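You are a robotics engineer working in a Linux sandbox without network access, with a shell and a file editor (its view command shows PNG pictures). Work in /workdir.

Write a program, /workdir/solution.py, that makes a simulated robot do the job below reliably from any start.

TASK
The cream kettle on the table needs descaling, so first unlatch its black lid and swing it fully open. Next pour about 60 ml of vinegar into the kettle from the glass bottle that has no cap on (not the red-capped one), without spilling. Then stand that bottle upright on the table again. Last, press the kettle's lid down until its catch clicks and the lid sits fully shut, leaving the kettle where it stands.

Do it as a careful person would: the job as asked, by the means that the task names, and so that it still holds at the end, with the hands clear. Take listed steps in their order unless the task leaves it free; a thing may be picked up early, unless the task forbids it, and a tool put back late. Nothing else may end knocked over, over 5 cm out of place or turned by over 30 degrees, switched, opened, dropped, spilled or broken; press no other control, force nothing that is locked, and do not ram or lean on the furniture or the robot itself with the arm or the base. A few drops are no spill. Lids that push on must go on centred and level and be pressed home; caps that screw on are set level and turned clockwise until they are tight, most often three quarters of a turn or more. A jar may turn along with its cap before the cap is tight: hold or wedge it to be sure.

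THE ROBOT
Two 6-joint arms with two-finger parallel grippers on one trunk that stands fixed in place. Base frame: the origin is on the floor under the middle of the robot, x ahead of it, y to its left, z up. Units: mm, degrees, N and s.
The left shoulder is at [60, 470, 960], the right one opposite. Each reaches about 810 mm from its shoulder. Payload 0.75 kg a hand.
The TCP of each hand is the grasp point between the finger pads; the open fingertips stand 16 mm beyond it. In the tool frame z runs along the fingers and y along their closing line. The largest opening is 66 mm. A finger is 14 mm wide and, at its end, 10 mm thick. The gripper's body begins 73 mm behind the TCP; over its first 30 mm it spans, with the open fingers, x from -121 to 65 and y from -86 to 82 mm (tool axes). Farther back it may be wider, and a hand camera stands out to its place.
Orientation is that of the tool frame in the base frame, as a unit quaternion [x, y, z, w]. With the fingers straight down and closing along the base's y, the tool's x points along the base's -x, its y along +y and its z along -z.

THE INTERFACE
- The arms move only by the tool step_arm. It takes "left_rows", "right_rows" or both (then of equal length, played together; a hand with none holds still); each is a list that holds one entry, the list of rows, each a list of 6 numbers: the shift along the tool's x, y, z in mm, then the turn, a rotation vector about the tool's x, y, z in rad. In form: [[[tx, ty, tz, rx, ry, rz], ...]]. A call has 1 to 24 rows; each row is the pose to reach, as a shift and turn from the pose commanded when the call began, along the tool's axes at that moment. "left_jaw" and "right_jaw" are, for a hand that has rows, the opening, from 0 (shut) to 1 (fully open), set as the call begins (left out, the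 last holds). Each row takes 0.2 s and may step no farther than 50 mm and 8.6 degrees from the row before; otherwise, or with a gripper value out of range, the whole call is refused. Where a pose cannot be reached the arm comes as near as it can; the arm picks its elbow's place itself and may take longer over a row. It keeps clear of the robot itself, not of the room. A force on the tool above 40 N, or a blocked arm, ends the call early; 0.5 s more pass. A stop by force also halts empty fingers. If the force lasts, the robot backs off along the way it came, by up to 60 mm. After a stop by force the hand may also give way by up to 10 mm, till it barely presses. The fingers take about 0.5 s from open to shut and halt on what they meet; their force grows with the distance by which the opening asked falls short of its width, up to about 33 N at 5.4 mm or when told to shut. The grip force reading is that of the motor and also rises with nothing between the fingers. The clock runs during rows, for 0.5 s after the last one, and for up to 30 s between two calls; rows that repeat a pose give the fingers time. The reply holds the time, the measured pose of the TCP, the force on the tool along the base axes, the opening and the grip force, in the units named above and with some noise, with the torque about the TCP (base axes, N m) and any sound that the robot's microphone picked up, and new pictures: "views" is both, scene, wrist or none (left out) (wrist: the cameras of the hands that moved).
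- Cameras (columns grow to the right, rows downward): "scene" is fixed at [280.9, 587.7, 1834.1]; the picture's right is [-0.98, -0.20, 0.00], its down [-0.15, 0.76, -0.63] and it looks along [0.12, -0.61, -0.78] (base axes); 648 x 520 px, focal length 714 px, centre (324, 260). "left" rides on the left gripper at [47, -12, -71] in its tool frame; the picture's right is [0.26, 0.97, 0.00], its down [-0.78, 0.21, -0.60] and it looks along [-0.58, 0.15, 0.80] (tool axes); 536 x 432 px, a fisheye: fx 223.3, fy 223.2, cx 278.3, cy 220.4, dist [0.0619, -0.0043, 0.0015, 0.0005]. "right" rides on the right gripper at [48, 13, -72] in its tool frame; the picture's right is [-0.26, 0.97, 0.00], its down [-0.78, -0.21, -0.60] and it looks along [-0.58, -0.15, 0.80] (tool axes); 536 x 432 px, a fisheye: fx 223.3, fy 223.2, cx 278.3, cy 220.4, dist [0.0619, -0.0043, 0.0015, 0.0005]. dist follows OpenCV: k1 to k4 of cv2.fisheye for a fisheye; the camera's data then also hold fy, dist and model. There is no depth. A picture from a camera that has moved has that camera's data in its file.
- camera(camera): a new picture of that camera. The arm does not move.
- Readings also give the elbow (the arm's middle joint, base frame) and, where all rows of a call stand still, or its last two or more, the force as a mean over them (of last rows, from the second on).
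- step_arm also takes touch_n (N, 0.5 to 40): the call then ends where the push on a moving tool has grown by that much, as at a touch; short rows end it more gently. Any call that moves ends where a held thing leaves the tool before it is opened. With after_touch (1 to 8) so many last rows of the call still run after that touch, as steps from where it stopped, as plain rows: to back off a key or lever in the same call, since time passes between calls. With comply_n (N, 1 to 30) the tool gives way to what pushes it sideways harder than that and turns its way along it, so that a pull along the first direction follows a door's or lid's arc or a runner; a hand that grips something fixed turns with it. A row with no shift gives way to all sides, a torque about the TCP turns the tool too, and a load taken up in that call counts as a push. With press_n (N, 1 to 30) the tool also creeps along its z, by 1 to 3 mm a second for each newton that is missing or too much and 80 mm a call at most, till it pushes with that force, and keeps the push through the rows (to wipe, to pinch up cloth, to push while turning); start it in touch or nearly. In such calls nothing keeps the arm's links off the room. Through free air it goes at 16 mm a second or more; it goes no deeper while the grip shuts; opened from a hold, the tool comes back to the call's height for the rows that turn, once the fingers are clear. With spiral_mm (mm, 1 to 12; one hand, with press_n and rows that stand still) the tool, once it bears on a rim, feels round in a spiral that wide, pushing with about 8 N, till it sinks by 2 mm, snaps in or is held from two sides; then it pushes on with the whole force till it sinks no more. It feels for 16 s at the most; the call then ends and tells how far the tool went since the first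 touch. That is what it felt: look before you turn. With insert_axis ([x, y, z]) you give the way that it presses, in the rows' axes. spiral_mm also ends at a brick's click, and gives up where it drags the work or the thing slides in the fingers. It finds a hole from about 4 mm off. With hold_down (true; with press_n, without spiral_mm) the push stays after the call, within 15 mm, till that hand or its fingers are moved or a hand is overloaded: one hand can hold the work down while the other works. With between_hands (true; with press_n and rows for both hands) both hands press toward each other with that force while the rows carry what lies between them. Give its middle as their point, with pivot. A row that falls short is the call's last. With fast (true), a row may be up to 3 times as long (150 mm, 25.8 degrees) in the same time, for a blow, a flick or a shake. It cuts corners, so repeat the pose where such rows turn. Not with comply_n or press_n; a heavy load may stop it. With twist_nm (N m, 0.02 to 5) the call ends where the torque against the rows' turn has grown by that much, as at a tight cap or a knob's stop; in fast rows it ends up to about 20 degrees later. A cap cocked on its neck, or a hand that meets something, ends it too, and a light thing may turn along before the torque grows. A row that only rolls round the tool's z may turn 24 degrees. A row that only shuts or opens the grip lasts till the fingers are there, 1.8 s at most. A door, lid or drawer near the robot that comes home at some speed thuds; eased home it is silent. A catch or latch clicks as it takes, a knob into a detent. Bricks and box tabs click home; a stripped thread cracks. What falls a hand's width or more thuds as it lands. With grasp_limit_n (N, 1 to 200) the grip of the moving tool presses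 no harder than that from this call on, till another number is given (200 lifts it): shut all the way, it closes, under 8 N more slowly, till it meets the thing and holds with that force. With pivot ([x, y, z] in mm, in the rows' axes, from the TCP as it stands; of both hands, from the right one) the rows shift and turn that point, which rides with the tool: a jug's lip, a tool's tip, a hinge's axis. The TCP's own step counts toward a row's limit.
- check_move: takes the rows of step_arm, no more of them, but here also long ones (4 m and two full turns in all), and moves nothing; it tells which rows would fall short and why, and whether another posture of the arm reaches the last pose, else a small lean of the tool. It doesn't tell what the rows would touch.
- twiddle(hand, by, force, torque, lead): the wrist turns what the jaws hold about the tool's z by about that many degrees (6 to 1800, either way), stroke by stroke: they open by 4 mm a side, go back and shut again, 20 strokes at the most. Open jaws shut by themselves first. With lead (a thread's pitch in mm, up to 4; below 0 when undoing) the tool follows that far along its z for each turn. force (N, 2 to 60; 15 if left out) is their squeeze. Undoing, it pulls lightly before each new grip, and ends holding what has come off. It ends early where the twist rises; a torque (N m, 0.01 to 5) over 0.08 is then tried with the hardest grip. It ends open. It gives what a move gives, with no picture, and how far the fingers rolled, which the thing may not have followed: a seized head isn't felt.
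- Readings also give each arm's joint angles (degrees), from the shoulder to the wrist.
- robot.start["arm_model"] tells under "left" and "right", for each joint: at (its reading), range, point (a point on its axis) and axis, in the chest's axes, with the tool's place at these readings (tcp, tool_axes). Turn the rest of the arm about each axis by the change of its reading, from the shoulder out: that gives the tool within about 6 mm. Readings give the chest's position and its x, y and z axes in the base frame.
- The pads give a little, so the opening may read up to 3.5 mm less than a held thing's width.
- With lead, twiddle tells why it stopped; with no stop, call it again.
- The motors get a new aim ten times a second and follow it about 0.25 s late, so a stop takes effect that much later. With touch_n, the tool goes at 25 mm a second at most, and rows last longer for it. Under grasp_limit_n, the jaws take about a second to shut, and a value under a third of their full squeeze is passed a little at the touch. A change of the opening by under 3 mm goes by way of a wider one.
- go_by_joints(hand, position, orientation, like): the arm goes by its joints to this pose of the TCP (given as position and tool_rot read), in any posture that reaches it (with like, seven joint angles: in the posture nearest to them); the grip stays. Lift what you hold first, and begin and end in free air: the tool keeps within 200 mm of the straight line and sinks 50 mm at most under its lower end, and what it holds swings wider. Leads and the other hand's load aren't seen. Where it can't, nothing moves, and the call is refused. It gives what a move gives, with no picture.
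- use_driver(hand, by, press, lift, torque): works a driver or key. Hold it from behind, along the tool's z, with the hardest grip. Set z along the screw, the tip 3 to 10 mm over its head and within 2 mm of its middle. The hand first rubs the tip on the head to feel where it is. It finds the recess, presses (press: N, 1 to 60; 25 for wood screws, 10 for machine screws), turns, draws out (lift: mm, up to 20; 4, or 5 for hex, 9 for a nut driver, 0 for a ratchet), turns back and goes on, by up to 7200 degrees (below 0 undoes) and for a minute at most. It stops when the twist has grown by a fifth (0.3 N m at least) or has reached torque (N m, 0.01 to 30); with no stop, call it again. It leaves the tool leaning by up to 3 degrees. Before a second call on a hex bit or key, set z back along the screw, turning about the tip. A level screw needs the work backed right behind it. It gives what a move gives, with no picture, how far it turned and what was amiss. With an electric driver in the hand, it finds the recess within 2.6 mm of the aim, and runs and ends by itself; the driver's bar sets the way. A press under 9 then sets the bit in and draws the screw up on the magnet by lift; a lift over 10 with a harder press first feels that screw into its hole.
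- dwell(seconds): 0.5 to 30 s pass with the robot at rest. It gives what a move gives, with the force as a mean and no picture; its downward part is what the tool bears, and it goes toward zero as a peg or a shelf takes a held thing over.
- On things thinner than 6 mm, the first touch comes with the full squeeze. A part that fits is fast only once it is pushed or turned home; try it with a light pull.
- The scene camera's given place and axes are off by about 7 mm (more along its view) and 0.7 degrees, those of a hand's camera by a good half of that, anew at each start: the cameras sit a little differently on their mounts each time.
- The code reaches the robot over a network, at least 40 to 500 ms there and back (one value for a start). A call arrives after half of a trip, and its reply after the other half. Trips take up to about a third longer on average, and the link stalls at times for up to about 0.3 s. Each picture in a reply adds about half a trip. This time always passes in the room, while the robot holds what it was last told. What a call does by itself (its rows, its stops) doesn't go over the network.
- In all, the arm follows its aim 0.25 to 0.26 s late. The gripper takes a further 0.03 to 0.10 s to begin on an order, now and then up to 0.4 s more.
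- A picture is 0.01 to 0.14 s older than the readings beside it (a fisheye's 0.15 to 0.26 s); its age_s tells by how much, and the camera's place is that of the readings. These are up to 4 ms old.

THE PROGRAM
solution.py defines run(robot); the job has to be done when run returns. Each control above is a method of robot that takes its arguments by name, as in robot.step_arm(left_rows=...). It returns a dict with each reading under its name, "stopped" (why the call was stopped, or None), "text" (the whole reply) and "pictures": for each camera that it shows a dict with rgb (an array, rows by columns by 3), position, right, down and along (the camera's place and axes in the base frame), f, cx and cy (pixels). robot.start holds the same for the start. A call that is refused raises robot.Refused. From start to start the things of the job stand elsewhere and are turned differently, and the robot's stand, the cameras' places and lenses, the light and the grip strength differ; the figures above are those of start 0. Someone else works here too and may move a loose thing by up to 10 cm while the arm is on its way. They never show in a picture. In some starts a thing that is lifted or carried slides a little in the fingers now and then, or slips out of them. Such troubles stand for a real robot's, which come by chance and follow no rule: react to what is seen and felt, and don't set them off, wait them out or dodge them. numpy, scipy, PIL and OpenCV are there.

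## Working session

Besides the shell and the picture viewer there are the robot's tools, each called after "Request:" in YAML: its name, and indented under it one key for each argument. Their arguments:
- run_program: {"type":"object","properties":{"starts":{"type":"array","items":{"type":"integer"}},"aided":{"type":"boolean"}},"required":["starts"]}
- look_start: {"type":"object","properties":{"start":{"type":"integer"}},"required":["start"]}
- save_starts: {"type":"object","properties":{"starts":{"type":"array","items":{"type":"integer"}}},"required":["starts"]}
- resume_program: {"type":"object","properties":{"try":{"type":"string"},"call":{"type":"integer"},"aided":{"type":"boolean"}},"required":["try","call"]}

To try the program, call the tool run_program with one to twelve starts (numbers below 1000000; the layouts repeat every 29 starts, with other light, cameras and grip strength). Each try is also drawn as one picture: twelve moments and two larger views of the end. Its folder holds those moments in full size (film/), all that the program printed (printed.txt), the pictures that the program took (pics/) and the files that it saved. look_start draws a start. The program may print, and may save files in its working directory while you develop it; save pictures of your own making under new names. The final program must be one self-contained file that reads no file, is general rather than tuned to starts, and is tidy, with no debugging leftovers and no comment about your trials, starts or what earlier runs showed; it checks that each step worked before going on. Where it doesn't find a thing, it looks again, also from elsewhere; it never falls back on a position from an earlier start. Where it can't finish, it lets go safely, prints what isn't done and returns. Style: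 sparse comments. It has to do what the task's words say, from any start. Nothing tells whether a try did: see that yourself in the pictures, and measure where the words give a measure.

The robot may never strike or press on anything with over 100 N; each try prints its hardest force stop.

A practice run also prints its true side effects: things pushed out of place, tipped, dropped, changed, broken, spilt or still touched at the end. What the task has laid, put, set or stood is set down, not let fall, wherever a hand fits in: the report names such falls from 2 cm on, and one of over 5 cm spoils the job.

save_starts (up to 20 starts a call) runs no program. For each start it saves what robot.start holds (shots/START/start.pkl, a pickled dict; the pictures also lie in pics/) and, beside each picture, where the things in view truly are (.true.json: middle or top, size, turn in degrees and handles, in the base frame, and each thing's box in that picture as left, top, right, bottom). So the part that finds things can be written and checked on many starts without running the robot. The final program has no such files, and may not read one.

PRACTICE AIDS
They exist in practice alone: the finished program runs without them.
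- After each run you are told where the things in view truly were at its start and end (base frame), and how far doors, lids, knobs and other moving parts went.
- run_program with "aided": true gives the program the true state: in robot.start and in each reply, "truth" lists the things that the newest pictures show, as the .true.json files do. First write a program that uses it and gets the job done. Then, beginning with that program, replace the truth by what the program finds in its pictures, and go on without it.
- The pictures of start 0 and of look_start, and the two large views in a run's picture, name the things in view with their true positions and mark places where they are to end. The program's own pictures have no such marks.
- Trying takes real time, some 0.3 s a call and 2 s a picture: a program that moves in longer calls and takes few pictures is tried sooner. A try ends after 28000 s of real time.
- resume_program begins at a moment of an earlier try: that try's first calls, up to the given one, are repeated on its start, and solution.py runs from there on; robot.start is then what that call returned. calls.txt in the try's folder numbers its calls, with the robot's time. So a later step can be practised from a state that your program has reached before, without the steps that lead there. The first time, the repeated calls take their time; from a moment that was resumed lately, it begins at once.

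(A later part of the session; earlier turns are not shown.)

```bash
cd /workdir; cat src/h_job.py
```

```text
# ---- The job ----

WANTED_ML, ML_PER_MM = 60.0, math.pi * Bottle.bore ** 2 / 1000
ML_PER_DEGREE, FIRST_TILT, LAST_TILT = 15.8, 82.8, 93.0
NEAR, FAR = [4, 4, 4, 1.5, 1.5, 1.5, 0, 0, 0], [11, 11, 11, 3, 3, 3, 0, 0, 0]


def need(plan, what):
    if not plan:
        raise Trouble('cannot reach ' + what)
    return plan


def slide(before, after):
    """The slide and turn between the flat pads that lead from one pose in the hand to another."""
    D = after @ inv(before)
    return np.r_[D[:3, 3], np.degrees(rotvec(D[:3, :3]))] * [1, 0, 1, 0, 1, 0]


class Job:
    def __init__(self, robot):
        self.robot, self.arms = robot, {side: Arm(robot, side) for side in SHOULDER}
        self.world = World({side: arm.lens for side, arm in self.arms.items()})
        self.kettle, self.bottle = self.world.kettle, self.world.bottle
        self.located = self.opened = self.gauged = self.shut = self.parked = self.upset = False
        self.standing, self.full, self.poured, self.pours, self.tilt = True, None, 0.0, 0, None
        self.pour_plan = self.gauge_plan = self.aimed = self.watched = self.hinge = self.busy = None
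        self.stood = self.unladen = self.gripped = None
        self.way_back, self.poor_views, self.poor_grasps, self.poor_pours = [], [], [], []

    def other(self, arm):
        return self.arms['left' if arm.side == 'right' else 'right']

    def others(self, arm):
        return self.world.whole_arm(self.other(arm).side, self.other(arm).q)

    def go(self, arm, q, **options):
        for last_try in (False, False, True):
            if not options and np.abs(q - arm.q).max() < 2:
                return
            qs = timed(route(self.world, arm.side, arm.q, q, self.others(arm)))
            with contextlib.suppress(() if last_try else Astray):
                return arm.run(qs, **options)

    def park(self):
        for arm in sorted(self.arms.values(), key=lambda arm: -arm.at[2, 3]):
            if arm.side != self.world.holder:
                self.go(arm, arm.home)

    # Looking

    def scene(self):
        return View(self.robot.camera(camera='scene')['pictures']['scene'])

    def views(self):
        """Pictures of the table, from more and more places."""
        yield self.scene()
        for x, y, z, azimuth, dip in ((300, 330, 1240, 35, 65), (330, 130, 1220, 50, 55), (200, 200, 1220, 10, 55)):
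            for arm in self.arms.values():
                sign = 1 if arm.side == 'left' else -1
                if not self.world.holder or arm.side != self.world.holder and y > 300:
                    self.go(arm, postures(arm.side, pose(tool_axes(-sign * azimuth, dip), [x, sign * y, z]))[0])
                    yield arm.look()
                    self.go(arm, arm.home)
            yield self.scene()

    def locate(self):
        missing = [self.kettle] + [self.bottle] * (not self.world.holder)
        for view in self.views():
            for thing in missing[:]:
                if thing is self.kettle:
                    fit = max(find_kettle(view, 0.0), find_kettle(view, OPEN), key=merit)
                else:
                    fit = find_bottle(view, thing.setting)
                    if merit(fit) < SURE:
                        fit = max(fit, *(find_bottle(view, thing.setting - less) for less in (9, 18, 27)), key=merit)
                show(fit, 'locate')
                if merit(fit) > SURE:
                    thing.place = fit.place
                    thing.setting = lid_seen(fit, thing.setting) if thing is self.kettle else fit.setting0
                    missing.remove(thing)
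            if not missing:
                self.located, self.standing = True, not self.world.holder
                return self.park()
        raise Trouble('cannot find the ' + missing[0].shape.name)

    def unseen(self, arm, what):
        """Note the place as a poor one to look from, and drop the plan that led there."""
        self.poor_views.append(arm.at[:3, 3])
        if self.gauged:
            self.pour_plan = None
        else:
            self.gauge_plan = None
        return Unseen('the %s hand cannot see the %s' % (arm.side, what))

    def sight(self, arm, thing, vouched=False):
        """The first look from a new posture. The thing may have been moved, unless the other hand has just seen it."""
        view, is_kettle = arm.look(), thing is self.kettle
        fit = Fit(view, thing.shape, thing.place, thing.setting, HAND_ERROR + [14, 14, 1.5 * is_kettle, 0]).search(6, 9000)
        show(fit, 'sight')
        if fit.merit < CLEAR and not vouched:
            find = find_kettle if is_kettle else find_bottle
            fit = max(fit, find(view, thing.setting, thing.place[:2, 3] + [[-135], [135]]), key=merit)
            show(fit, 'wide')
        if fit.merit < (LEAST if vouched else LIKELY if is_kettle else SURE):
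            raise self.unseen(arm, thing.shape.name)
        thing.place, thing.seen = fit.place, view.body @ fit.held
        if is_kettle and not vouched and lid_seen(fit, thing.setting) != thing.setting:
            thing.setting = OPEN - thing.setting
            raise Trouble('the lid is not as it was left')
        if not is_kettle and capped(fit):
            raise Trouble('that bottle has a cap on')

    def still_there(self, arm, thing):
        before = thing.place
        self.sight(arm, thing)
        return gap(before, thing.place)[0] < 45

    def track(self, arm, thing):
        """Look again at a thing whose place is nearly known. The glass bottle needs a wider search and a clearer match."""
        view, places, is_kettle = arm.look(), [thing.seen], thing is self.kettle
        if not is_kettle:
            places.append(view.body @ Fit(view, Bottle, thing.seen, thing.setting, [*FAR, 0]).search(8, 12000).held)
        fit = max((Fit(view, thing.shape, place, thing.setting, [*NEAR, 0]).search() for place in places), key=merit)
        show(fit, 'track')
        if fit.merit < (LEAST if is_kettle else 0.3):
            raise Trouble('lost sight of the ' + thing.shape.name)
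        thing.seen = view.body @ fit.held

    def close_in(self, arm, thing, target, stops):
        """Approach along the fingers, looking at each stop; target gives the pose so far short of the thing."""
        self.busy = arm
        for back in stops:
            arm.move(target(back), 10 if back < 30 else 20, within=1.5 if back < 30 else 3)
            self.track(arm, thing)
        if gap(arm.at, target(0))[0] > 2:
            arm.move(target(0), 8, within=2)

    def back_off(self, arm, opening, mm):
        if arm.opening < opening - 2:
            arm.relax()
            arm.grip(opening)
        for step in (35, mm - 35):
            arm.move(leaned(arm.side, arm.at @ shift(0, 0, -step)), 12)
        self.busy = None

    # The lid

    def take_knob(self):
        """One hand takes the knob while the other watches the kettle."""
        world, kettle = self.world, self.kettle
        for _ in range(5):
            cost, (side, how, qs) = need(plan_lid(world, kettle.setting, self.poor_grasps), 'the knob')
            trace('lid plan', cost, side, how)
            arm, watcher = self.arms[side], self.other(self.arms[side])
            self.park()
            self.go(watcher, need(plan_lid_watch(world, side, watcher.side, qs, self.poor_views), 'a view of the lid')[1])
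            if not self.still_there(watcher, kettle):
                continue
            self.poor_grasps.append(forward(side, qs[0])[0][:3, 3])
            self.go(arm, qs[0], opening=KNOB_OPENING)
            if not self.still_there(watcher, kettle):
                continue
            self.watched = kettle.seen
            self.sight(arm, kettle, vouched=True)
            plan = plan_lid(world, kettle.setting, [], [(side, how)])
            if plan and plan[0] < cost + 8:
                break
        else:
            raise Trouble('no steady way to the knob')
        # The open lid falls at a nudge, so the fingers keep farther from it.
        grasp = shift(0, 0, 2.5 * (kettle.setting > 40)) @ knob_grasp(*how)
        self.close_in(arm, kettle, lambda back: at_knob(side, kettle.seen, grasp, kettle.setting, back), (45, 22, 0))
        arm.grip(0, KNOB_GRIP)
        if not 17 < arm.opening < 28:
            raise Trouble('missed the knob')
        return arm, grasp

    def watch_lid(self, watcher, lid, held=True):
        """The lid's angle as the watching hand sees it now; also notes where the hinge is. Let go, it is open or shut."""
        view, spread = watcher.look(), [3, 3, 2, 1, 1, 2.5, 0, 0, 0, 4]
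        view = view.about(self.watched @ shift(0, 0, 80), view.body @ view.mount)
        fit = Fit(view, Kettle, self.watched, lid, spread).search()
        if not held and lid_seen(fit, lid) != lid:
            fit = Fit(view, Kettle, self.watched, OPEN - lid, spread).search()
        show(fit, 'watch')
        if fit.merit < LIKELY:
            raise self.unseen(watcher, 'lid')
        pot = Fit(view, Pot, self.watched, fit.setting0, spread, fit.x).refine((4, 3, 3, 2, 2))
        self.hinge = apply(inv(self.watched) @ view.body @ pot.held, HINGE)
        return fit.setting

    def swing(self, arm, grasp, end):
        """Carry the knob round the hinge. The readings drift on the way, so each step starts from what is seen."""
        kettle, lid = self.kettle, self.kettle.setting
        knob = apply(inv(arm.at) @ kettle.seen @ lid_frame(lid), KNOB)
        offset = inv(at_knob(arm.side, kettle.seen, grasp, lid)) @ arm.at
        self.watch_lid(self.other(arm), lid)
        rest = self.hinge
        for _ in range(13):
            lid, gained = kettle.setting, kettle.setting - lid
            if lid > OPEN - (7 if gained < 2 else 1.5) if end > 40 else lid < 3.5:
                return
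            K = shift(*apply(arm.at, knob) - apply(kettle.seen @ lid_frame(lid), KNOB)) @ kettle.seen
            steps, path = math.ceil(abs(end - lid) / 13), []
            dragged = (self.hinge - rest) * (steps > 1)
            for s in np.linspace(0, 1, 7)[1:]:
                deg = lid + s * (end - lid) / steps
                R = (at_knob(arm.side, K, grasp, deg) @ offset)[:3, :3]
                path.append(leaned(arm.side, pose(R, apply(K, apply(lid_frame(deg), KNOB) - 0.5 * s * dragged) - R @ knob)))
            arm.glide(path, learn=0)
            meant = np.clip(deg, 0, OPEN)
            seen = self.watch_lid(self.other(arm), meant)
            kettle.setting = min(seen, meant + 2) if end > 40 else max(seen, meant - 2)
            trace('swung', round(meant), 'seen', round(seen, 1), 'dragged', (self.hinge - rest).round(1), arm.opening, truth('kettle lid').get('now'), [truth('kettle').get(k) for k in ('centre', 'yaw', 'tilt')])
            if arm.opening < 12 or abs(seen - meant) > 20:
                break
        raise Trouble('the lid does not follow the hand')

    def let_go_of_knob(self, arm, lid):
        """Returns the lid's angle as seen afterwards. A finger caught under the knob would drag the kettle along."""
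        arm.relax()
        for force in (5, 2) if lid else ():
            arm.grip(0, force)
            trace('eased', force, arm.opening)
        start, rest = arm.at, self.hinge
        for opening, aside in ((56, 0), (66, 9), (66, -9)):
            arm.grip(opening)
            trace('let go', (inv(start) @ arm.at)[:3, 3].round(1))
            for back in (0, 28)[not aside:]:
                arm.move(leaned(arm.side, start @ shift(0, aside, -back)), 8)
            with contextlib.suppress(Unseen):
                self.watch_lid(self.other(arm), lid, held=False)
                if np.linalg.norm(self.hinge - rest) < 10:
                    break
            arm.move(start, 8)
        self.back_off(arm, opening, 45)
        lid = self.watch_lid(self.other(arm), lid, held=False)
        self.kettle.setting, self.located = OPEN * (lid > 40), False
        return lid

    def open_lid(self):
        arm, grasp = self.take_knob()
        self.swing(arm, grasp, SWING)
        arm.heard = ''
        if self.let_go_of_knob(arm, OPEN) < OPEN - 8 or 'click' in arm.heard:
            raise Trouble('the lid did not stay open')
        self.opened, self.poor_grasps = True, []
        self.park()

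    def shut_lid(self):
        arm, grasp = self.take_knob()
        arm.heard, was_open = '', self.kettle.setting > 40
        self.swing(arm, grasp, -1.0)
        rest = arm.aim
        with contextlib.suppress(Overload):
            for depth in range(1, 13 if was_open else 7):
                clicked = 'click' in arm.heard
                arm.send([shift(0, 0, -3 * depth) @ rest] * 2)
                trace('press', depth, arm.at[:3, 3].round(1), arm.force, truth('kettle lid').get('now'))
                if clicked and depth >= 3:
                    break
        if self.let_go_of_knob(arm, 0.0) > 3 or was_open and 'click' not in arm.heard:
            raise Trouble('the catch did not take')
        self.shut = True

    # The bottle

    def take_bottle(self):
        world, bottle = self.world, self.bottle
        for _ in range(4):
            side = 'right' if plan_pick(world, 'right') else 'left'
            arm = self.arms[side]
            azimuth, q = need(plan_pick(world, side), 'the bottle')[1]
            above = plan_overlook(world, side, azimuth, q, self.others(arm), self.poor_views)
            self.go(arm, need(above, 'a view of the bottle')[1], opening=66)
            if self.still_there(arm, bottle):
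                break
        azimuth, q = need(plan_pick(world, side), 'the bottle')[1]
        self.go(arm, q)
        self.track(arm, bottle)
        self.close_in(arm, bottle, lambda back: at_bottle(bottle.seen, azimuth, back), (65, 40, 25, 12, 0))
        arm.grip(0)
        if not 52 < arm.opening < 62:
            raise Trouble('missed the bottle')
        world.load, world.holder = self.load_seen(arm, inv(arm.at) @ bottle.seen), side
        self.stood, self.unladen, self.gripped = arm.at @ world.load, (arm.trim.copy(), arm.q), (world.load, arm.opening)
        self.gauge_plan = self.aimed = self.busy = None
        self.standing = False
        arm.trim += [0, -0.6, 0, 0, -0.3, 0]
        arm.move(shift(0, 0, 70) @ arm.at, 8)
        self.slid(arm)

    def load_seen(self, arm, load):
        """The bottle's pose in the hand, as that hand's own camera sees it."""
        view = arm.look()

        def fitted(held):
            return Fit(view, Bottle, view.body @ held, -1, [6, 1, 3, 1, 3, 1, 0, 0, 0, 0]).search(tries=3000)

        if arm.opening < 50:
            # The fingers have slid up to where the bottle is as narrow as their opening.
            z, r = np.array(Bottle.wall[:0:-1]).T
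            load = load @ shift(0, 0, inv(load)[2, 3] - min(np.interp(arm.opening / 2, r, z) + 6, 156))
        fit = fitted(load)
        if fit.merit < SURE or arm.opening < 50:
            fit = max(fit, *(fitted(nudge([mm, 0, 0, 0, deg, 0]) @ load) for mm in (-16, 0, 16) for deg in (-24, -12, 0, 12, 24)),
                      key=merit)
        fit = fitted(fit.held)
        show(fit, 'load')
        return fit.held if fit.merit > LIKELY else load

    def slid(self, arm):
        """See whether the bottle has slid in the fingers, and allow for it."""
        if arm.opening < 20:
            raise Trouble('the bottle has left the fingers')
        change = slide(self.world.load, self.load_seen(arm, self.world.load))
        trace('slid', change.round(1), 'in all', slide(self.gripped[0], self.world.load).round(1), arm.opening)
        if np.linalg.norm(change / [5, 1, 3, 1, 2.5, 1]) > 1:
            self.world.load, self.gauge_plan = nudge(change) @ self.world.load, None
            return True

    def barely_held(self):
        return self.arms[self.world.holder].opening < self.gripped[1] - 3

    def needs_new_grip(self):
        return self.barely_held() or self.gauged and np.any(np.abs(slide(self.gripped[0], self.world.load))[::2] > [15, 10, 10])

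    def read_level(self, arm, watcher):
        """Hold the bottle upright before the other hand's camera."""
        world = self.world
        for _ in range(3):
            self.gauge_plan = self.gauge_plan or plan_gauge(world, arm.side, watcher.side, self.poor_views)
            holding, watching = need(self.gauge_plan, 'a view of the vinegar')[1]
            self.go(arm, holding)
            if not self.slid(arm):
                break
        self.go(watcher, watching)
        view, B = watcher.look(), arm.at @ world.load
        view = view.about(B @ shift(0, 0, 90), view.body @ view.mount)
        fit = Fit(view, Bottle, B, -1, [12, 12, 12, 3, 3, 0, 0, 0, 0, 0]).search()
        show(fit, 'gauge', vinegar_level(fit))
        return vinegar_level(fit) if fit.merit > SURE else None

    def gauge(self):
        """See how much has left the bottle. A level that comes as a surprise needs a second view to confirm it."""
        arm, doubted = self.arms[self.world.holder], []
        watcher, last = self.other(arm), (self.full or FULL) - self.poured / ML_PER_MM
        for _ in range(4):
            level = self.read_level(arm, watcher)
            if level and (not self.full or level < last + 6):
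                if -2.5 < last - level < (32 if self.full else 2.5) or any(abs(level - other) < 2 for other in doubted):
                    break
                doubted.append(level)
            trouble = self.unseen(watcher, 'vinegar')
            trace('doubted', level)
        else:
            raise trouble
        self.full, self.bottle.setting, self.gauged = self.full or level, level, True
        self.poured = (self.full - level) * ML_PER_MM
        trace('GAUGED %.1f mm, %.1f ml after tilt' % (level, self.poured), self.tilt)

    def take_aim(self, arm, watcher):
        """The other hand sees the bottle and the kettle together, which tells where the kettle is for this arm."""
        view, K, B = watcher.look(), self.kettle.place, arm.at @ self.world.load
        kettle = Fit(view, Kettle, self.watched, OPEN, [*NEAR, 0]).search()
        expected = K @ inv(self.aimed) @ B
        view = view.about(expected @ shift(0, 0, 120), K @ inv(kettle.in_camera(kettle.x)))
        bottle = Fit(view, Bottle, expected, -1, [9, 9, 9, 2.5, 2.5, 0, 0, 0, 0, 0]).search()
        show(kettle, 'aim')
        show(bottle, 'aim')
        if min(kettle.merit, bottle.merit) < LIKELY:
            raise self.unseen(watcher, 'bottle over the kettle')
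        trace('AIM tilt', round(math.degrees(math.acos(min(1, (inv(K) @ view.body @ bottle.held)[2, 2]))), 1), 'true', true_tilt())
        return B @ inv(view.body @ bottle.held) @ K

    def get_ready_to_pour(self, arm, watcher):
        """Post the other hand, see that the kettle is where the plan has it, and bring the bottle beside it."""
        world, kettle = self.world, self.kettle
        for _ in range(4):
            if not self.pour_plan or self.pour_plan[0] is not arm:
                how, qs = need(plan_pour(world, arm.side, arm.q, self.poor_pours), 'the kettle with the bottle')[1]
                watch = plan_watch(world, arm.side, watcher.side, how, qs, self.poor_views)
                self.pour_plan = arm, how, qs[0], need(watch, 'a view of the kettle')[1], kettle.place
                self.aimed = self.tilt = None
                trace('pour plan', how, qs[0].round(), watch[0])
            _, how, q, watching, planned = self.pour_plan
            self.go(watcher, watching)
            place, seen = kettle.place, self.watched
            self.sight(watcher, kettle)
            self.watched = kettle.seen
            if self.aimed is not None and gap(seen, kettle.seen)[0] < 7:
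                kettle.place = place
                break
            self.aimed = None
            if gap(planned, kettle.place)[0] < 20:
                break
            self.pour_plan = None
        else:
            raise Trouble('the kettle does not stay put')
        self.go(arm, q)
        return how

    def next_tilt(self, fresh):
        """A fresh aim may be some degrees off, so its first tilt errs on the dry side."""
        if self.tilt is None:
            return FIRST_TILT
        tilt = self.tilt + (WANTED_ML + 0.5 - self.poured) / ML_PER_DEGREE
        return max(FIRST_TILT, tilt - 1.8) if fresh else tilt

    def pour(self):
        """Tip the bottle a little farther than last time, and let it run till it stops."""
        world, arm = self.world, self.arms[self.world.holder]
        watcher = self.other(arm)
        how, fresh = self.get_ready_to_pour(arm, watcher), self.aimed is None
        if fresh:
            self.aimed = self.kettle.place

        def tip(start, end, step, **options):
            tilts = np.linspace(start, end, math.ceil(abs(end - start) / step) + 1)[1:]
            arm.glide([pouring(self.aimed, world.load, how, tilt) for tilt in tilts], **options)
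            self.way_back.append(arm.q)
            return math.degrees(math.acos(min(1, (inv(self.aimed) @ arm.at @ world.load)[2, 2])))

        def aim():
            self.slid(arm)
            seen, lip = self.take_aim(arm, watcher), arm.at @ world.load @ shift(0, 0, 183)
            miss = (lip - self.aimed @ inv(seen) @ lip)[:3, 3]
            trace('aim moves', miss.round(1), round(gap(seen, self.aimed)[1], 1))
            # Once pouring has begun the angles stay as they are, for each dose builds on the last one's tilt.
            self.aimed = seen if fresh else shift(*miss * np.clip(np.linalg.norm(miss) / 6 - 1, 0, 1)) @ self.aimed

        if fresh:
            aim()
        arm.move(pouring(self.aimed, world.load, how, 0), 10)
        self.way_back = [arm.q]
        tip(0, 30, 5)
        tip(30, 55, 5)
        aim()
        tip(55, 72, 3)
        tip(72, 77, 2)
        aim()
        tip(76, 77, 1)
        goal, asked = self.next_tilt(fresh), 77
        self.gauged, self.pours = False, self.pours + 1
        for more in (-2.5, -1.5, *np.arange(-0.9, 1, 0.25)):
            self.tilt, asked = tip(asked, goal + more, 0.5, learn=0.5 * (more < -2)), goal + more
            trace('tilting', round(asked, 2), round(self.tilt, 2), quiet=False)
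            if self.tilt > goal - 0.2:
                break
        trace('POURING', round(goal, 2), 'read', round(self.tilt, 2), 'true', true_tilt())
        self.robot.dwell(seconds=5)
        tip(asked, 74, 2)
        tip(74, 0, 5)
        self.way_back = []

    def try_pour(self):
        """A way of pouring that the arm cannot keep to is not tried again."""
        try:
            self.pour()
        except (Astray, Overload):
            if self.pour_plan:
                self.poor_pours.append(self.pour_plan[2])
            self.pour_plan = None
            raise

    def stand_bottle(self):
        """Bring the bottle back to where it stood, and lower it till the hand no longer follows."""
        world, arm = self.world, self.arms[self.world.holder]
        trim, q = self.unladen
        self.park()
        self.slid(arm)
        x, y, height = (arm.at @ world.load - self.stood)[:3, 3]
        if math.hypot(x, y) < 30 and height < 25:
            down = shift(x, y, 0) @ self.stood @ inv(world.load)
        else:
            height = 35 if self.barely_held() else 20
            above = postures(arm.side, shift(0, 0, height + 40) @ self.stood @ inv(world.load))
            self.go(arm, nearest(need(above, 'the place of the bottle'), q))
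            self.slid(arm)
            down = self.stood @ inv(world.load)
            arm.move(shift(0, 0, height + 12) @ down, 10, within=3)
        arm.move(shift(0, 0, height) @ down, 4)
        for asked in np.arange(height - 3, -36, -3):
            arm.glide([shift(0, 0, asked) @ down], learn=0)
            reached = arm.at[2, 3] - down[2, 3]
            if reached - asked > 6 + min(max(0, reached - 4) / 2, 7):
                break
        else:
            raise Trouble('the bottle does not come to stand')
        trace('set down', asked, (arm.at - down)[:3, 3].round(1), arm.force, truth('vinegar bottle'))
        self.bottle.seen, self.busy, world.holder, arm.trim = arm.at @ world.load, arm, None, trim
        self.back_off(arm, 66, 90)
        self.track(arm, self.bottle)
        self.standing, self.located = True, False
        self.park()

    # The whole

    def enough(self):
        return self.gauged and self.poured > WANTED_ML - 6

    def recover(self):
        """Right the bottle or let go, and clear the view."""
        world, way, self.way_back = self.world, self.way_back[::-1], []
        self.located = False
        if world.holder:
            self.arms[world.holder].read(self.robot.dwell(seconds=1))
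        if world.holder and self.arms[world.holder].opening < 20:
            self.busy, world.holder = self.arms[world.holder], None
        elif way:
            arm = self.arms[world.holder]
            start = np.abs(np.array(way) - arm.q).max(1).argmin()
            arm.run(timed([arm.q] + way[start + 1:] + way[-1:], 0.6))
        if self.busy:
            arm, self.busy = self.busy, None
            self.back_off(arm, 66, 80)
        self.kettle.setting = OPEN * (self.kettle.setting > 75)
        self.park()
        self.upset = False

    def leave(self):
        self.park()
        self.parked = True

    def next_step(self):
        if self.upset:
            return self.recover
        if self.shut or self.gauged and not self.enough() and (self.pours >= 9 or (self.tilt or 0) > LAST_TILT):
            return None
        if not self.located:
            return self.locate
        if not self.world.holder:
            return self.shut_lid if self.enough() else self.open_lid if self.kettle.setting < 40 else self.take_bottle
        if self.enough() or self.kettle.setting < 40 or self.needs_new_grip():
            return self.stand_bottle
        return self.try_pour if self.gauged else self.gauge

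    def last_step(self):
        if self.upset:
            return self.recover
        return self.stand_bottle if self.world.holder else None if self.parked else self.leave

    def work(self, choose, patience):
        while patience and choose():
            try:
                trace('STEP', choose().__name__)
                choose()()
            except Trouble as trouble:
                print('Trouble:', trouble)
                self.upset, patience = True, patience - 1

    def undone(self):
        checks = {'opening the lid': self.opened or self.pours, 'pouring (%.0f ml measured)' % self.poured: self.enough(),
                  'standing the bottle': self.standing, 'shutting the lid': self.shut, 'clearing the hands': self.parked}
        return [what for what, done in checks.items() if not done]


def run(robot):
    job = Job(robot)
    job.work(job.next_step, 10)
    job.work(job.last_step, 4)
    undone = job.undone()
    print('Not done: ' + ', '.join(undone) if undone else 'Done; poured about %.0f ml.' % job.poured)
```

```bash
cd /workdir; cat src/a_geom.py src/b_vision.py
```

```text
import contextlib
import copy
import math

import cv2
import numpy as np
from scipy.optimize import least_squares
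from scipy.spatial.distance import cdist
from scipy.spatial.transform import Rotation

X, Y, UP = np.eye(3)


# ---- Geometry ----

def norm(v):
    v = np.asarray(v, float)
    return v / np.maximum(np.linalg.norm(v, axis=-1, keepdims=True), 1e-9)


def turn(axis, deg):
    return cv2.Rodrigues(norm(axis) * math.radians(deg))[0]


def rotvec(R):
    return Rotation.from_matrix(R).as_rotvec()


def pose(R=np.eye(3), p=(0, 0, 0)):
    T = np.eye(4)
    T[:3, :3], T[:3, 3] = R, p
    return T


def shift(*p):
    return pose(p=p)


def nudge(x):
    return pose(cv2.Rodrigues(np.radians(x[3:6]))[0], x[:3])


def inv(T):
    return pose(T[:3, :3].T, -T[:3, :3].T @ T[:3, 3])


def apply(T, points):
    return np.asarray(points, float) @ T[:3, :3].T + T[:3, 3]


def heading(deg):
    return turn(UP, deg)[:, 0]


def bearing(v):
    return math.degrees(math.atan2(v[1], v[0]))


def gap(A, B):
    return np.linalg.norm(A[:3, 3] - B[:3, 3]), math.degrees(np.linalg.norm(rotvec(A[:3, :3].T @ B[:3, :3])))


def line(A, B, mm=30.0, deg=6.0):
    d, a = gap(A, B)
    n, w = max(1, math.ceil(max(d / mm, a / deg))), rotvec(A[:3, :3].T @ B[:3, :3])
    return [pose(A[:3, :3] @ cv2.Rodrigues(w * s)[0], A[:3, 3] + s * (B[:3, 3] - A[:3, 3]))
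            for s in np.arange(1, n + 1) / n]


def spaced(points, n):
    """n points along a polyline, with their tangents."""
    points = np.asarray(points, float)
    s = np.r_[0, np.cumsum(np.linalg.norm(np.diff(points, axis=0), axis=1))]
    t, h = (np.arange(n) + 0.5) / n * s[-1], s[-1] / n / 2
    before, here, after = (np.column_stack([np.interp(t + d, s, c) for c in points.T]) for d in (-h, 0, h))
    return here, norm(after - before)


def circle(r, z, n, lo=0.0, hi=360.0):
    """Points, tangents and outward directions of a level arc."""
    a = np.radians(lo + (np.arange(n) + 0.5) / n * (hi - lo))
    out = np.column_stack([np.cos(a), np.sin(a), 0 * a])
    return out * r + UP * z, np.cross(UP, out), out


def to_revolved(P, profile):
    """Signed distance to a solid of revolution given as (z, r) pairs."""
    r, z = np.hypot(P[..., 0], P[..., 1]), P[..., 2]
    side = r - np.interp(z, profile[:, 0], profile[:, 1])
    ends = np.maximum(profile[0, 0] - z, z - profile[-1, 0])
    return np.hypot(np.maximum(side, 0), np.maximum(ends, 0)) + np.minimum(np.maximum(side, ends), 0)


def to_polyline(P, corners):
    corners, best = np.asarray(corners, float), np.inf
    for a, b in zip(corners, corners[1:]):
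        s = np.clip((P - a) @ (b - a) / ((b - a) @ (b - a)), 0, 1)
        best = np.minimum(best, ((P - a - s[..., None] * (b - a)) ** 2).sum(-1))
    return np.sqrt(best)


# ---- The arms' kinematics ----

SHOULDER = {'left': np.array([60.0, 470.0, 960.0]), 'right': np.array([60.0, -470.0, 960.0])}
UPPER, FORE, HAND = (60.0, 300.0), 300.0, 200.0
LOW = np.array([-175, -104, 2, -175, -105, -175.0])
HIGH = np.array([175, 70, 178, 175, 126, 175.0])
JOINT_STEP = np.array([3.5, 3.5, 4.5, 7, 7, 7])
SIGNS = {'left': np.array([-1, 1, 1, -1, 1, -1.0]), 'right': np.ones(6)}
LEVEL = turn(Y, 90)


def tool_axes(azimuth, dip, roll=0.0):
    """Fingers point along the azimuth, dipped below the horizon; unrolled, the camera is underneath."""
    return turn(UP, azimuth) @ turn(Y, dip) @ LEVEL @ turn(UP, roll)


def forward(side, q):
    """Tool pose, elbow and wrist for six joint angles."""
    R = turn(UP, q[0]) @ turn(Y, q[1])
    elbow = SHOULDER[side] + R @ [UPPER[0], 0, UPPER[1]]
    R = R @ turn(Y, q[2] - 90)
    wrist = elbow + R[:, 0] * FORE
    R = R @ turn(X, q[3]) @ turn(Y, q[4]) @ turn(X, q[5])
    return pose(R @ LEVEL, wrist + R[:, 0] * HAND), elbow, wrist


def postures(side, T, spare=0.0):
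    """The joint angles, elbow up and that far within their ranges, that reach a tool pose."""
    w = T[:3, 3] - HAND * T[:3, 2] - SHOULDER[side]
    out, d, upper = math.hypot(w[0], w[1]), np.linalg.norm(w), math.hypot(*UPPER)
    if not 60 < d < upper + FORE - 0.5:
        return []
    lean = math.degrees(math.atan2(*UPPER))
    a0 = bearing(w)
    a1 = math.degrees(math.atan2(out, w[2]) - math.acos((upper ** 2 + d * d - FORE ** 2) / (2 * upper * d))) - lean
    a2 = 180 - math.degrees(math.acos((upper ** 2 + FORE ** 2 - d * d) / (2 * upper * FORE))) + lean
    M = (turn(UP, a0) @ turn(Y, a1 + a2 - 90)).T @ T[:3, :3] @ LEVEL.T
    found = []
    for s in (1, -1):
        wrist = np.degrees([math.atan2(s * M[1, 0], -s * M[2, 0]), s * math.acos(min(max(M[0, 0], -1), 1)),
                            math.atan2(s * M[0, 1], s * M[0, 2])])
        q = np.array([a0, a1, a2, *wrist])
        if np.all(q > LOW + spare) and np.all(q < HIGH - spare):
            found.append(q)
    return found


def follow(side, path, q, spare=0.0, jump=40.0):
    """Joint angles along a path of poses, or None where the arm cannot follow it smoothly."""
    qs = []
    for T in path:
        options = [o for o in postures(side, T, spare) if np.abs(o - q).max() < jump]
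        if not options:
            return None
        q = options[0]
        qs.append(q)
    return np.array(qs)


def compromise(side, T, q):
    """For a pose that the arm cannot take from q: a posture that keeps its place and gives up some of its turn."""
    def misses(p):
        D = inv(T) @ forward(side, p)[0]
        return np.r_[3 * D[:3, 3], np.degrees(rotvec(D[:3, :3])), 0.15 * (p - q)]

    return least_squares(misses, np.clip(q, LOW + 2.1, HIGH - 2.1), bounds=(LOW + 2, HIGH - 2)).x


def nearest(qs, q):
    return min(qs, key=lambda other: np.abs(other - q).sum())


def timed(corners, pace=1.0):
    """Rows of joint angles through the corners, easing in and out. A wrist that comes straight only bends."""
    corners = np.array(corners)
    for i, (a, b) in enumerate(zip(corners, corners[1:])):
        if a[4] * b[4] < 0 and abs(a[4]) > 2:
            straight = np.tile(a + (b - a) * a[4] / (a[4] - b[4]), (4, 1))
            straight[:, 4] = np.sign(a[4]) * np.array([10, 4, -4, -10])
            return np.vstack([timed([*corners[:i + 1], straight[0]], pace), straight[1:3],
                              timed([straight[3], *corners[i + 1:]], pace)])
    s = np.r_[0, np.cumsum(np.abs(np.diff(corners, axis=0) / JOINT_STEP).max(1) / pace + 1e-6)]
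    steps = np.r_[0.3, 0.65, np.ones(max(0, math.ceil(s[-1] - 1.9))), 0.65, 0.3]
    return np.column_stack([np.interp(np.cumsum(steps) / steps.sum() * s[-1], s, c) for c in corners.T])


# ---- Fitting outlines to pictures ----

STEP, ANY, DARK, LIGHT = range(4)
KIND, WEIGHT = 12, 13


def edges(P, along, bright=UP, kind=STEP, weight=1.0):
    """Outline rows: place, tangent, way to the brighter side, motion with the shape's setting, kind, weight."""
    rest = [np.broadcast_to(v, (len(P), n)) for v, n in ((along, 3), (bright, 3), (0, 3), (kind, 1), (weight, 1))]
    return np.hstack([P, *rest])


def moved(T, E):
    return np.hstack([apply(T, E[:, :3]), (E[:, 3:12].reshape(-1, 3) @ T[:3, :3].T).reshape(-1, 9), E[:, 12:]])


def flanks(profile, n, eye, **kw):
    """Both sides of a surface of revolution, given as (z, r) pairs, as seen from the eye."""
    zr, t = spaced(profile, n)
    z, r, nr, nz = zr[:, 0], zr[:, 1], t[:, 0], -t[:, 1]
    c = (r - nz * (eye[2] - z) / np.maximum(nr, 1e-6)) / max(math.hypot(eye[0], eye[1]), 1e-6)
    parts = []
    for s in (-1, 1):
        a = math.atan2(eye[1], eye[0]) + s * np.arccos(np.clip(c, -1, 1))
        out = np.column_stack([np.cos(a), np.sin(a), 0 * a])
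        P, N = out * r[:, None] + UP * z[:, None], out * nr[:, None] + UP * nz[:, None]
        E = edges(P, norm(np.cross(N, eye - P)), N, **kw)
        E[:, WEIGHT] *= np.abs(c) < 0.98
        parts.append(E)
    return np.vstack(parts)


def tube(centres, along, radius, eye, **kw):
    to_eye = eye - centres
    flat = to_eye - along * np.sum(to_eye * along, 1, keepdims=True)
    k = np.minimum(radius / np.linalg.norm(flat, axis=1, keepdims=True), 0.99)
    parts = []
    for s in (-1, 1):
        N = s * norm(np.cross(along, to_eye)) * np.sqrt(1 - k * k) + norm(flat) * k
        E = edges(centres + radius * N, along, N, **kw)
        E[:, WEIGHT] *= np.linalg.norm(flat, axis=1) > 0.3 * np.linalg.norm(to_eye, axis=1)
        parts.append(E)
    return np.vstack(parts)


def sample(image, uv):
    uv = uv.astype(np.float32)
    return cv2.remap(image, uv[..., 0], uv[..., 1], cv2.INTER_LINEAR, borderMode=cv2.BORDER_REPLICATE)


def clearness(response, level, contrast):
    c = np.maximum(response, 0) / ((level + 30) * contrast)
    return c * c / (1 + c * c)


class View:
    """One picture and its lens. The camera sits at body @ mount; body is the hand, or the scene camera itself."""

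    def __init__(self, pic, body=None, mount=np.eye(4)):
        self.rgb = np.asarray(pic['rgb'])[..., :3].astype(np.float32)
        self.smooth = cv2.GaussianBlur(self.rgb, (0, 0), 0.6)
        self.f, self.c = np.array([pic['f'], pic.get('fy', pic['f'])]), np.array([pic['cx'], pic['cy']])
        self.dist = pic['dist'] if pic.get('model') == 'fisheye' else None
        if body is None:
            axes = np.column_stack([pic['right'], pic['down'], pic['along']])
            body = pose(Rotation.from_matrix(axes).as_matrix(), pic['position'])
        self.body, self.mount, self.maps = body, mount, {}
        self.usable = np.zeros(self.rgb.shape[:2], np.uint8)
        self.usable[4:-4, 4:-4] = 1

    def about(self, body, camera):
        """The same picture, with the camera at that pose and its errors reckoned about another body."""
        view = copy.copy(self)
        view.body, view.mount = body, inv(body) @ camera
        return view

    def pixels(self, P):
        """Pixels of points given in the camera's frame."""
        if self.dist is None:
            return P[..., :2] / np.maximum(P[..., 2:], 1.0) * self.f + self.c
        r = np.maximum(np.hypot(P[..., 0], P[..., 1]), 1e-9)
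        t, k = np.arctan2(r, P[..., 2]), self.dist
        bent = t * (1 + t * t * (k[0] + t * t * (k[1] + t * t * (k[2] + t * t * k[3]))))
        return P[..., :2] * (bent / r)[..., None] * self.f + self.c

    def indices(self, uv):
        h, w = self.usable.shape
        return np.clip(uv[..., 1] + 0.5, 0, h - 1).astype(int), np.clip(uv[..., 0] + 0.5, 0, w - 1).astype(int)

    def shows(self, uv):
        return self.usable[self.indices(uv)] > 0

    def project(self, E):
        """Pixels and unit normals (to the brighter side) of an outline given in the camera's frame."""
        uv = self.pixels(E[:, :3])
        t = norm(self.pixels(E[:, :3] + 0.5 * E[:, 3:6]) - uv)
        n = np.column_stack([t[:, 1], -t[:, 0]])
        side = np.sum((self.pixels(E[:, :3] + 0.5 * E[:, 6:9]) - uv) * n, 1)
        return uv, n * np.where(side < 0, -1, 1)[:, None]

    def nearest_edges(self, E, reach, contrast):
        """For each outline point: where the likeliest edge lies along its normal, and how clear it is."""
        uv, n = self.project(E)
        s = np.arange(-reach - 2, reach + 2.1, 0.5)
        across, t = uv[:, None] + s[:, None] * n[:, None], np.column_stack([-n[:, 1], n[:, 0]])
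        p = sum(sample(self.smooth, across + k * t[:, None]) for k in (-1.5, 0, 1.5)) / 3
        odd, even = p[:, 5:-1] - p[:, 1:-5], 1.6 * (p[:, 3:-3] - (p[:, :-6] + p[:, 6:]) / 2)
        raw = np.choose(E[:, KIND, None].astype(int),
                        [odd.mean(2), np.sqrt((odd ** 2 + even ** 2).mean(2)), -even.mean(2), even.mean(2)])
        a, b, c = raw[:, :-2], raw[:, 1:-1], raw[:, 2:]
        where = s[4:-4] + 0.25 * np.clip((a - c) / np.minimum(a - 2 * b + c, -1e-6), -1, 1)
        clear = clearness(b, p[:, 4:-4].mean(2), contrast) * ((b >= a) & (b > c))
        k, rows = (clear * np.exp(-1.5 * (where / reach) ** 2)).argmax(1), np.arange(len(E))
        return uv + where[rows, k, None] * n, n, clear[rows, k]

    def edge_maps(self, contrast, slack):
        """How clear an edge of each kind and of each of 16 directions lies within slack pixels."""
        if (contrast, slack) not in self.maps:
            g = cv2.GaussianBlur(self.rgb.mean(2), (0, 0), 1.0)
            gx, gy, gxx, gxy, gyy = (cv2.Sobel(g, -1, *d) / 4 for d in ((1, 0), (0, 1), (2, 0), (1, 1), (0, 2)))
            maps = np.zeros((4, 16) + g.shape, np.uint8)
            disc = cv2.getStructuringElement(cv2.MORPH_ELLIPSE, (2 * slack + 1,) * 2)
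            for k in range(8):
                c, s = math.cos(k * math.pi / 8), math.sin(k * math.pi / 8)
                odd, aside = 1.3 * (gx * c + gy * s), 1.3 * np.abs(gy * c - gx * s)
                bend = 3 * (gxx * c * c + 2 * gxy * c * s + gyy * s * s)
                even = np.abs(bend) - np.abs(3 * (gxx + gyy) - bend)
                either = np.maximum(np.abs(odd) - aside, even)
                for kind, slots, response in ((STEP, [k], odd - aside), (STEP, [k + 8], -odd - aside),
                                              (ANY, [k, k + 8], either), (DARK, [k, k + 8], even * (bend > 0)),
                                              (LIGHT, [k, k + 8], even * (bend < 0))):
                    clear = (255 * clearness(response, g, contrast)).astype(np.uint8)
                    maps[kind, slots] = cv2.blur(cv2.dilate(clear, disc), (3, 3))
            self.maps[contrast, slack] = maps
        return self.maps[contrast, slack]

    def merits(self, E, P, contrast, slack):
        """How well the outline E matches when its points are put at each of the placings P."""
        n = self.project(E)[1]
        slot = np.round(np.arctan2(n[:, 1], n[:, 0]) * 8 / math.pi).astype(int) % 16
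        at = self.indices(self.pixels(P))
        w = self.usable[at] * E[:, WEIGHT]
        found = self.edge_maps(contrast, slack)[(E[:, KIND].astype(int), slot) + at] / 255
        return (found * w).sum(-1) / (0.6 * w.sum(-1) + 0.4 * E[:, WEIGHT].sum() + 1e-6)


class Fit:
    """A shape placed in a view. The unknowns: the error of the camera's body (6), the shape's slide and
    turn on the table (3) and its setting (1); spread says how far each may be off."""

    def __init__(self, view, shape, place, setting, spread, x=(0,) * 10):
        self.view, self.shape, self.start, self.setting0 = view, shape, place, setting
        self.spread, self.x = np.maximum(spread, 1e-3), np.array(x, float)

    def placed(self, x):
        T = self.start @ pose(turn(UP, x[8]))
        T[:2, 3] += x[6:8]
        return T

    def in_body(self, x):
        return inv(self.view.body @ nudge(x)) @ self.placed(x)

    def in_camera(self, x):
        return inv(self.view.mount) @ self.in_body(x)

    place = property(lambda self: self.placed(self.x))
    held = property(lambda self: self.in_body(self.x))
    setting = property(lambda self: self.setting0 + self.x[9])

    def outline(self):
        T = self.in_camera(self.x)
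        E = self.shape.outline(inv(T)[:3, 3], self.setting)
        return E[E[:, WEIGHT] > 0]

    def refine(self, reaches=(8, 6, 4, 3, 3)):
        view = self.view
        for reach in reaches:
            E, x0 = self.outline(), self.x.copy()
            seen = moved(self.in_camera(x0), E)
            weight = E[:, WEIGHT] * view.shows(view.pixels(seen[:, :3]))
            target, n, clear = view.nearest_edges(seen, reach, self.shape.contrast)

            def misses(x):
                P = apply(self.in_camera(x), E[:, :3] + (x[9] - x0[9]) * E[:, 9:12])
                return np.sum((view.pixels(P) - target) * n, 1)

            r = misses(x0)
            J = np.column_stack([(misses(x0 + 0.01 * d) - r) / 0.01 for d in np.eye(10)])
            dx, prior = np.zeros(10), (0.6 + reach / 4) ** 2 / self.spread ** 2
            for scale in (reach / 2, reach / 3, reach / 4, reach / 5, reach / 5):
                w = weight * clear / (1 + ((r + J @ dx) / scale) ** 2)
                H = J.T @ (J * w[:, None]) + np.diag(prior)
                dx = -np.linalg.solve(H, J.T @ (w * r) + prior * x0)
            self.x = x0 + dx
        self.support = weight @ (clear * np.exp(-0.5 * (r + J @ dx) ** 2))
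        self.share = self.support / (weight.sum() + 5)
        self.merit = self.support / (0.6 * weight.sum() + 0.4 * E[:, WEIGHT].sum() + 5) \
            - 0.002 * np.sum((self.x / self.spread) ** 2)
        self.covariance = np.linalg.inv(H) * (0.6 + reach / 4) ** 2
        return self

    def search(self, keep=4, tries=6000):
        """Draw placings within the spread, then refine the likeliest of them."""
        E, T = self.outline(), self.in_camera(self.x)
        seen = moved(T, E)
        J = np.stack([(apply(self.in_camera(self.x + 0.01 * d), E[:, :3] + 0.01 * d[9] * E[:, 9:12]) - seen[:, :3]) * 100
                      for d in np.eye(10)])
        rng = np.random.default_rng(0)
        xs = rng.normal(size=(tries, 10)) * self.spread * 1.2
        seeds = np.zeros((1, 10))
        for slack, count, narrow in ((5, 40, 0.25), (3, 4 * keep, 0)):
            xs = np.vstack([xs, seeds])
            P = (seen[:, :3] + np.tensordot(xs, J, 1)).astype(np.float32)
            merit = self.view.merits(seen, P, self.shape.contrast, slack) - 0.002 * np.sum((xs / self.spread) ** 2, 1)
            seeds = xs[np.argsort(-merit)[:count]]
            xs = (seeds + rng.normal(size=(tries // 2 // count, count, 10)) * self.spread * narrow).reshape(-1, 10)
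        chosen = []
        for x in seeds:
            uv = self.view.pixels(seen[:, :3] + np.tensordot(x, J, 1))
            if len(chosen) < keep and all(np.abs(uv - other).mean() > 2.5 for _, other in chosen):
                chosen.append((x, uv))
        fits = [Fit(self.view, self.shape, self.start, self.setting0, self.spread, self.x + x).refine((12, 8, 6, 4, 3, 3))
                for x in [x for x, _ in chosen] + [0]]
        return max(fits, key=lambda fit: fit.merit)


def scan(view, shape, setting, low, high, height, step, slack, keep, yaw=0.0):
    """The likeliest places for a shape that stands at that height anywhere between two corners."""
    camera = inv(view.body @ view.mount)
    span = np.arange(-45, 45, step) + step / 2
    offsets = np.stack(np.meshgrid(span, span, [0]), -1).reshape(-1, 3)
    places, merits = [], []
    for x in np.arange(low[0] + 45, high[0] + 45, 90):
        for y in np.arange(low[1] + 45, high[1] + 45, 90):
            T = camera @ pose(turn(UP, yaw), [x, y, height])
            if view.shows(view.pixels(apply(T, [[0, 0, 0], [0, 0, 100], [0, 0, 200]]))).any():
                E = shape.outline(inv(T)[:3, 3], setting)
                E = moved(T, E[E[:, WEIGHT] > 0])
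                merits += list(view.merits(E, E[:, :3] + (offsets @ camera[:3, :3].T)[:, None], shape.contrast, slack))
                places += list(offsets + [x, y, height])
    places, merits, best = np.array(places), np.array(merits), []
    while len(best) < keep and len(merits) and merits.max() > 0:
        best.append((places[merits.argmax()], merits.max()))
        merits[np.linalg.norm(places - best[-1][0], axis=1) < 25] = 0
    return best
```

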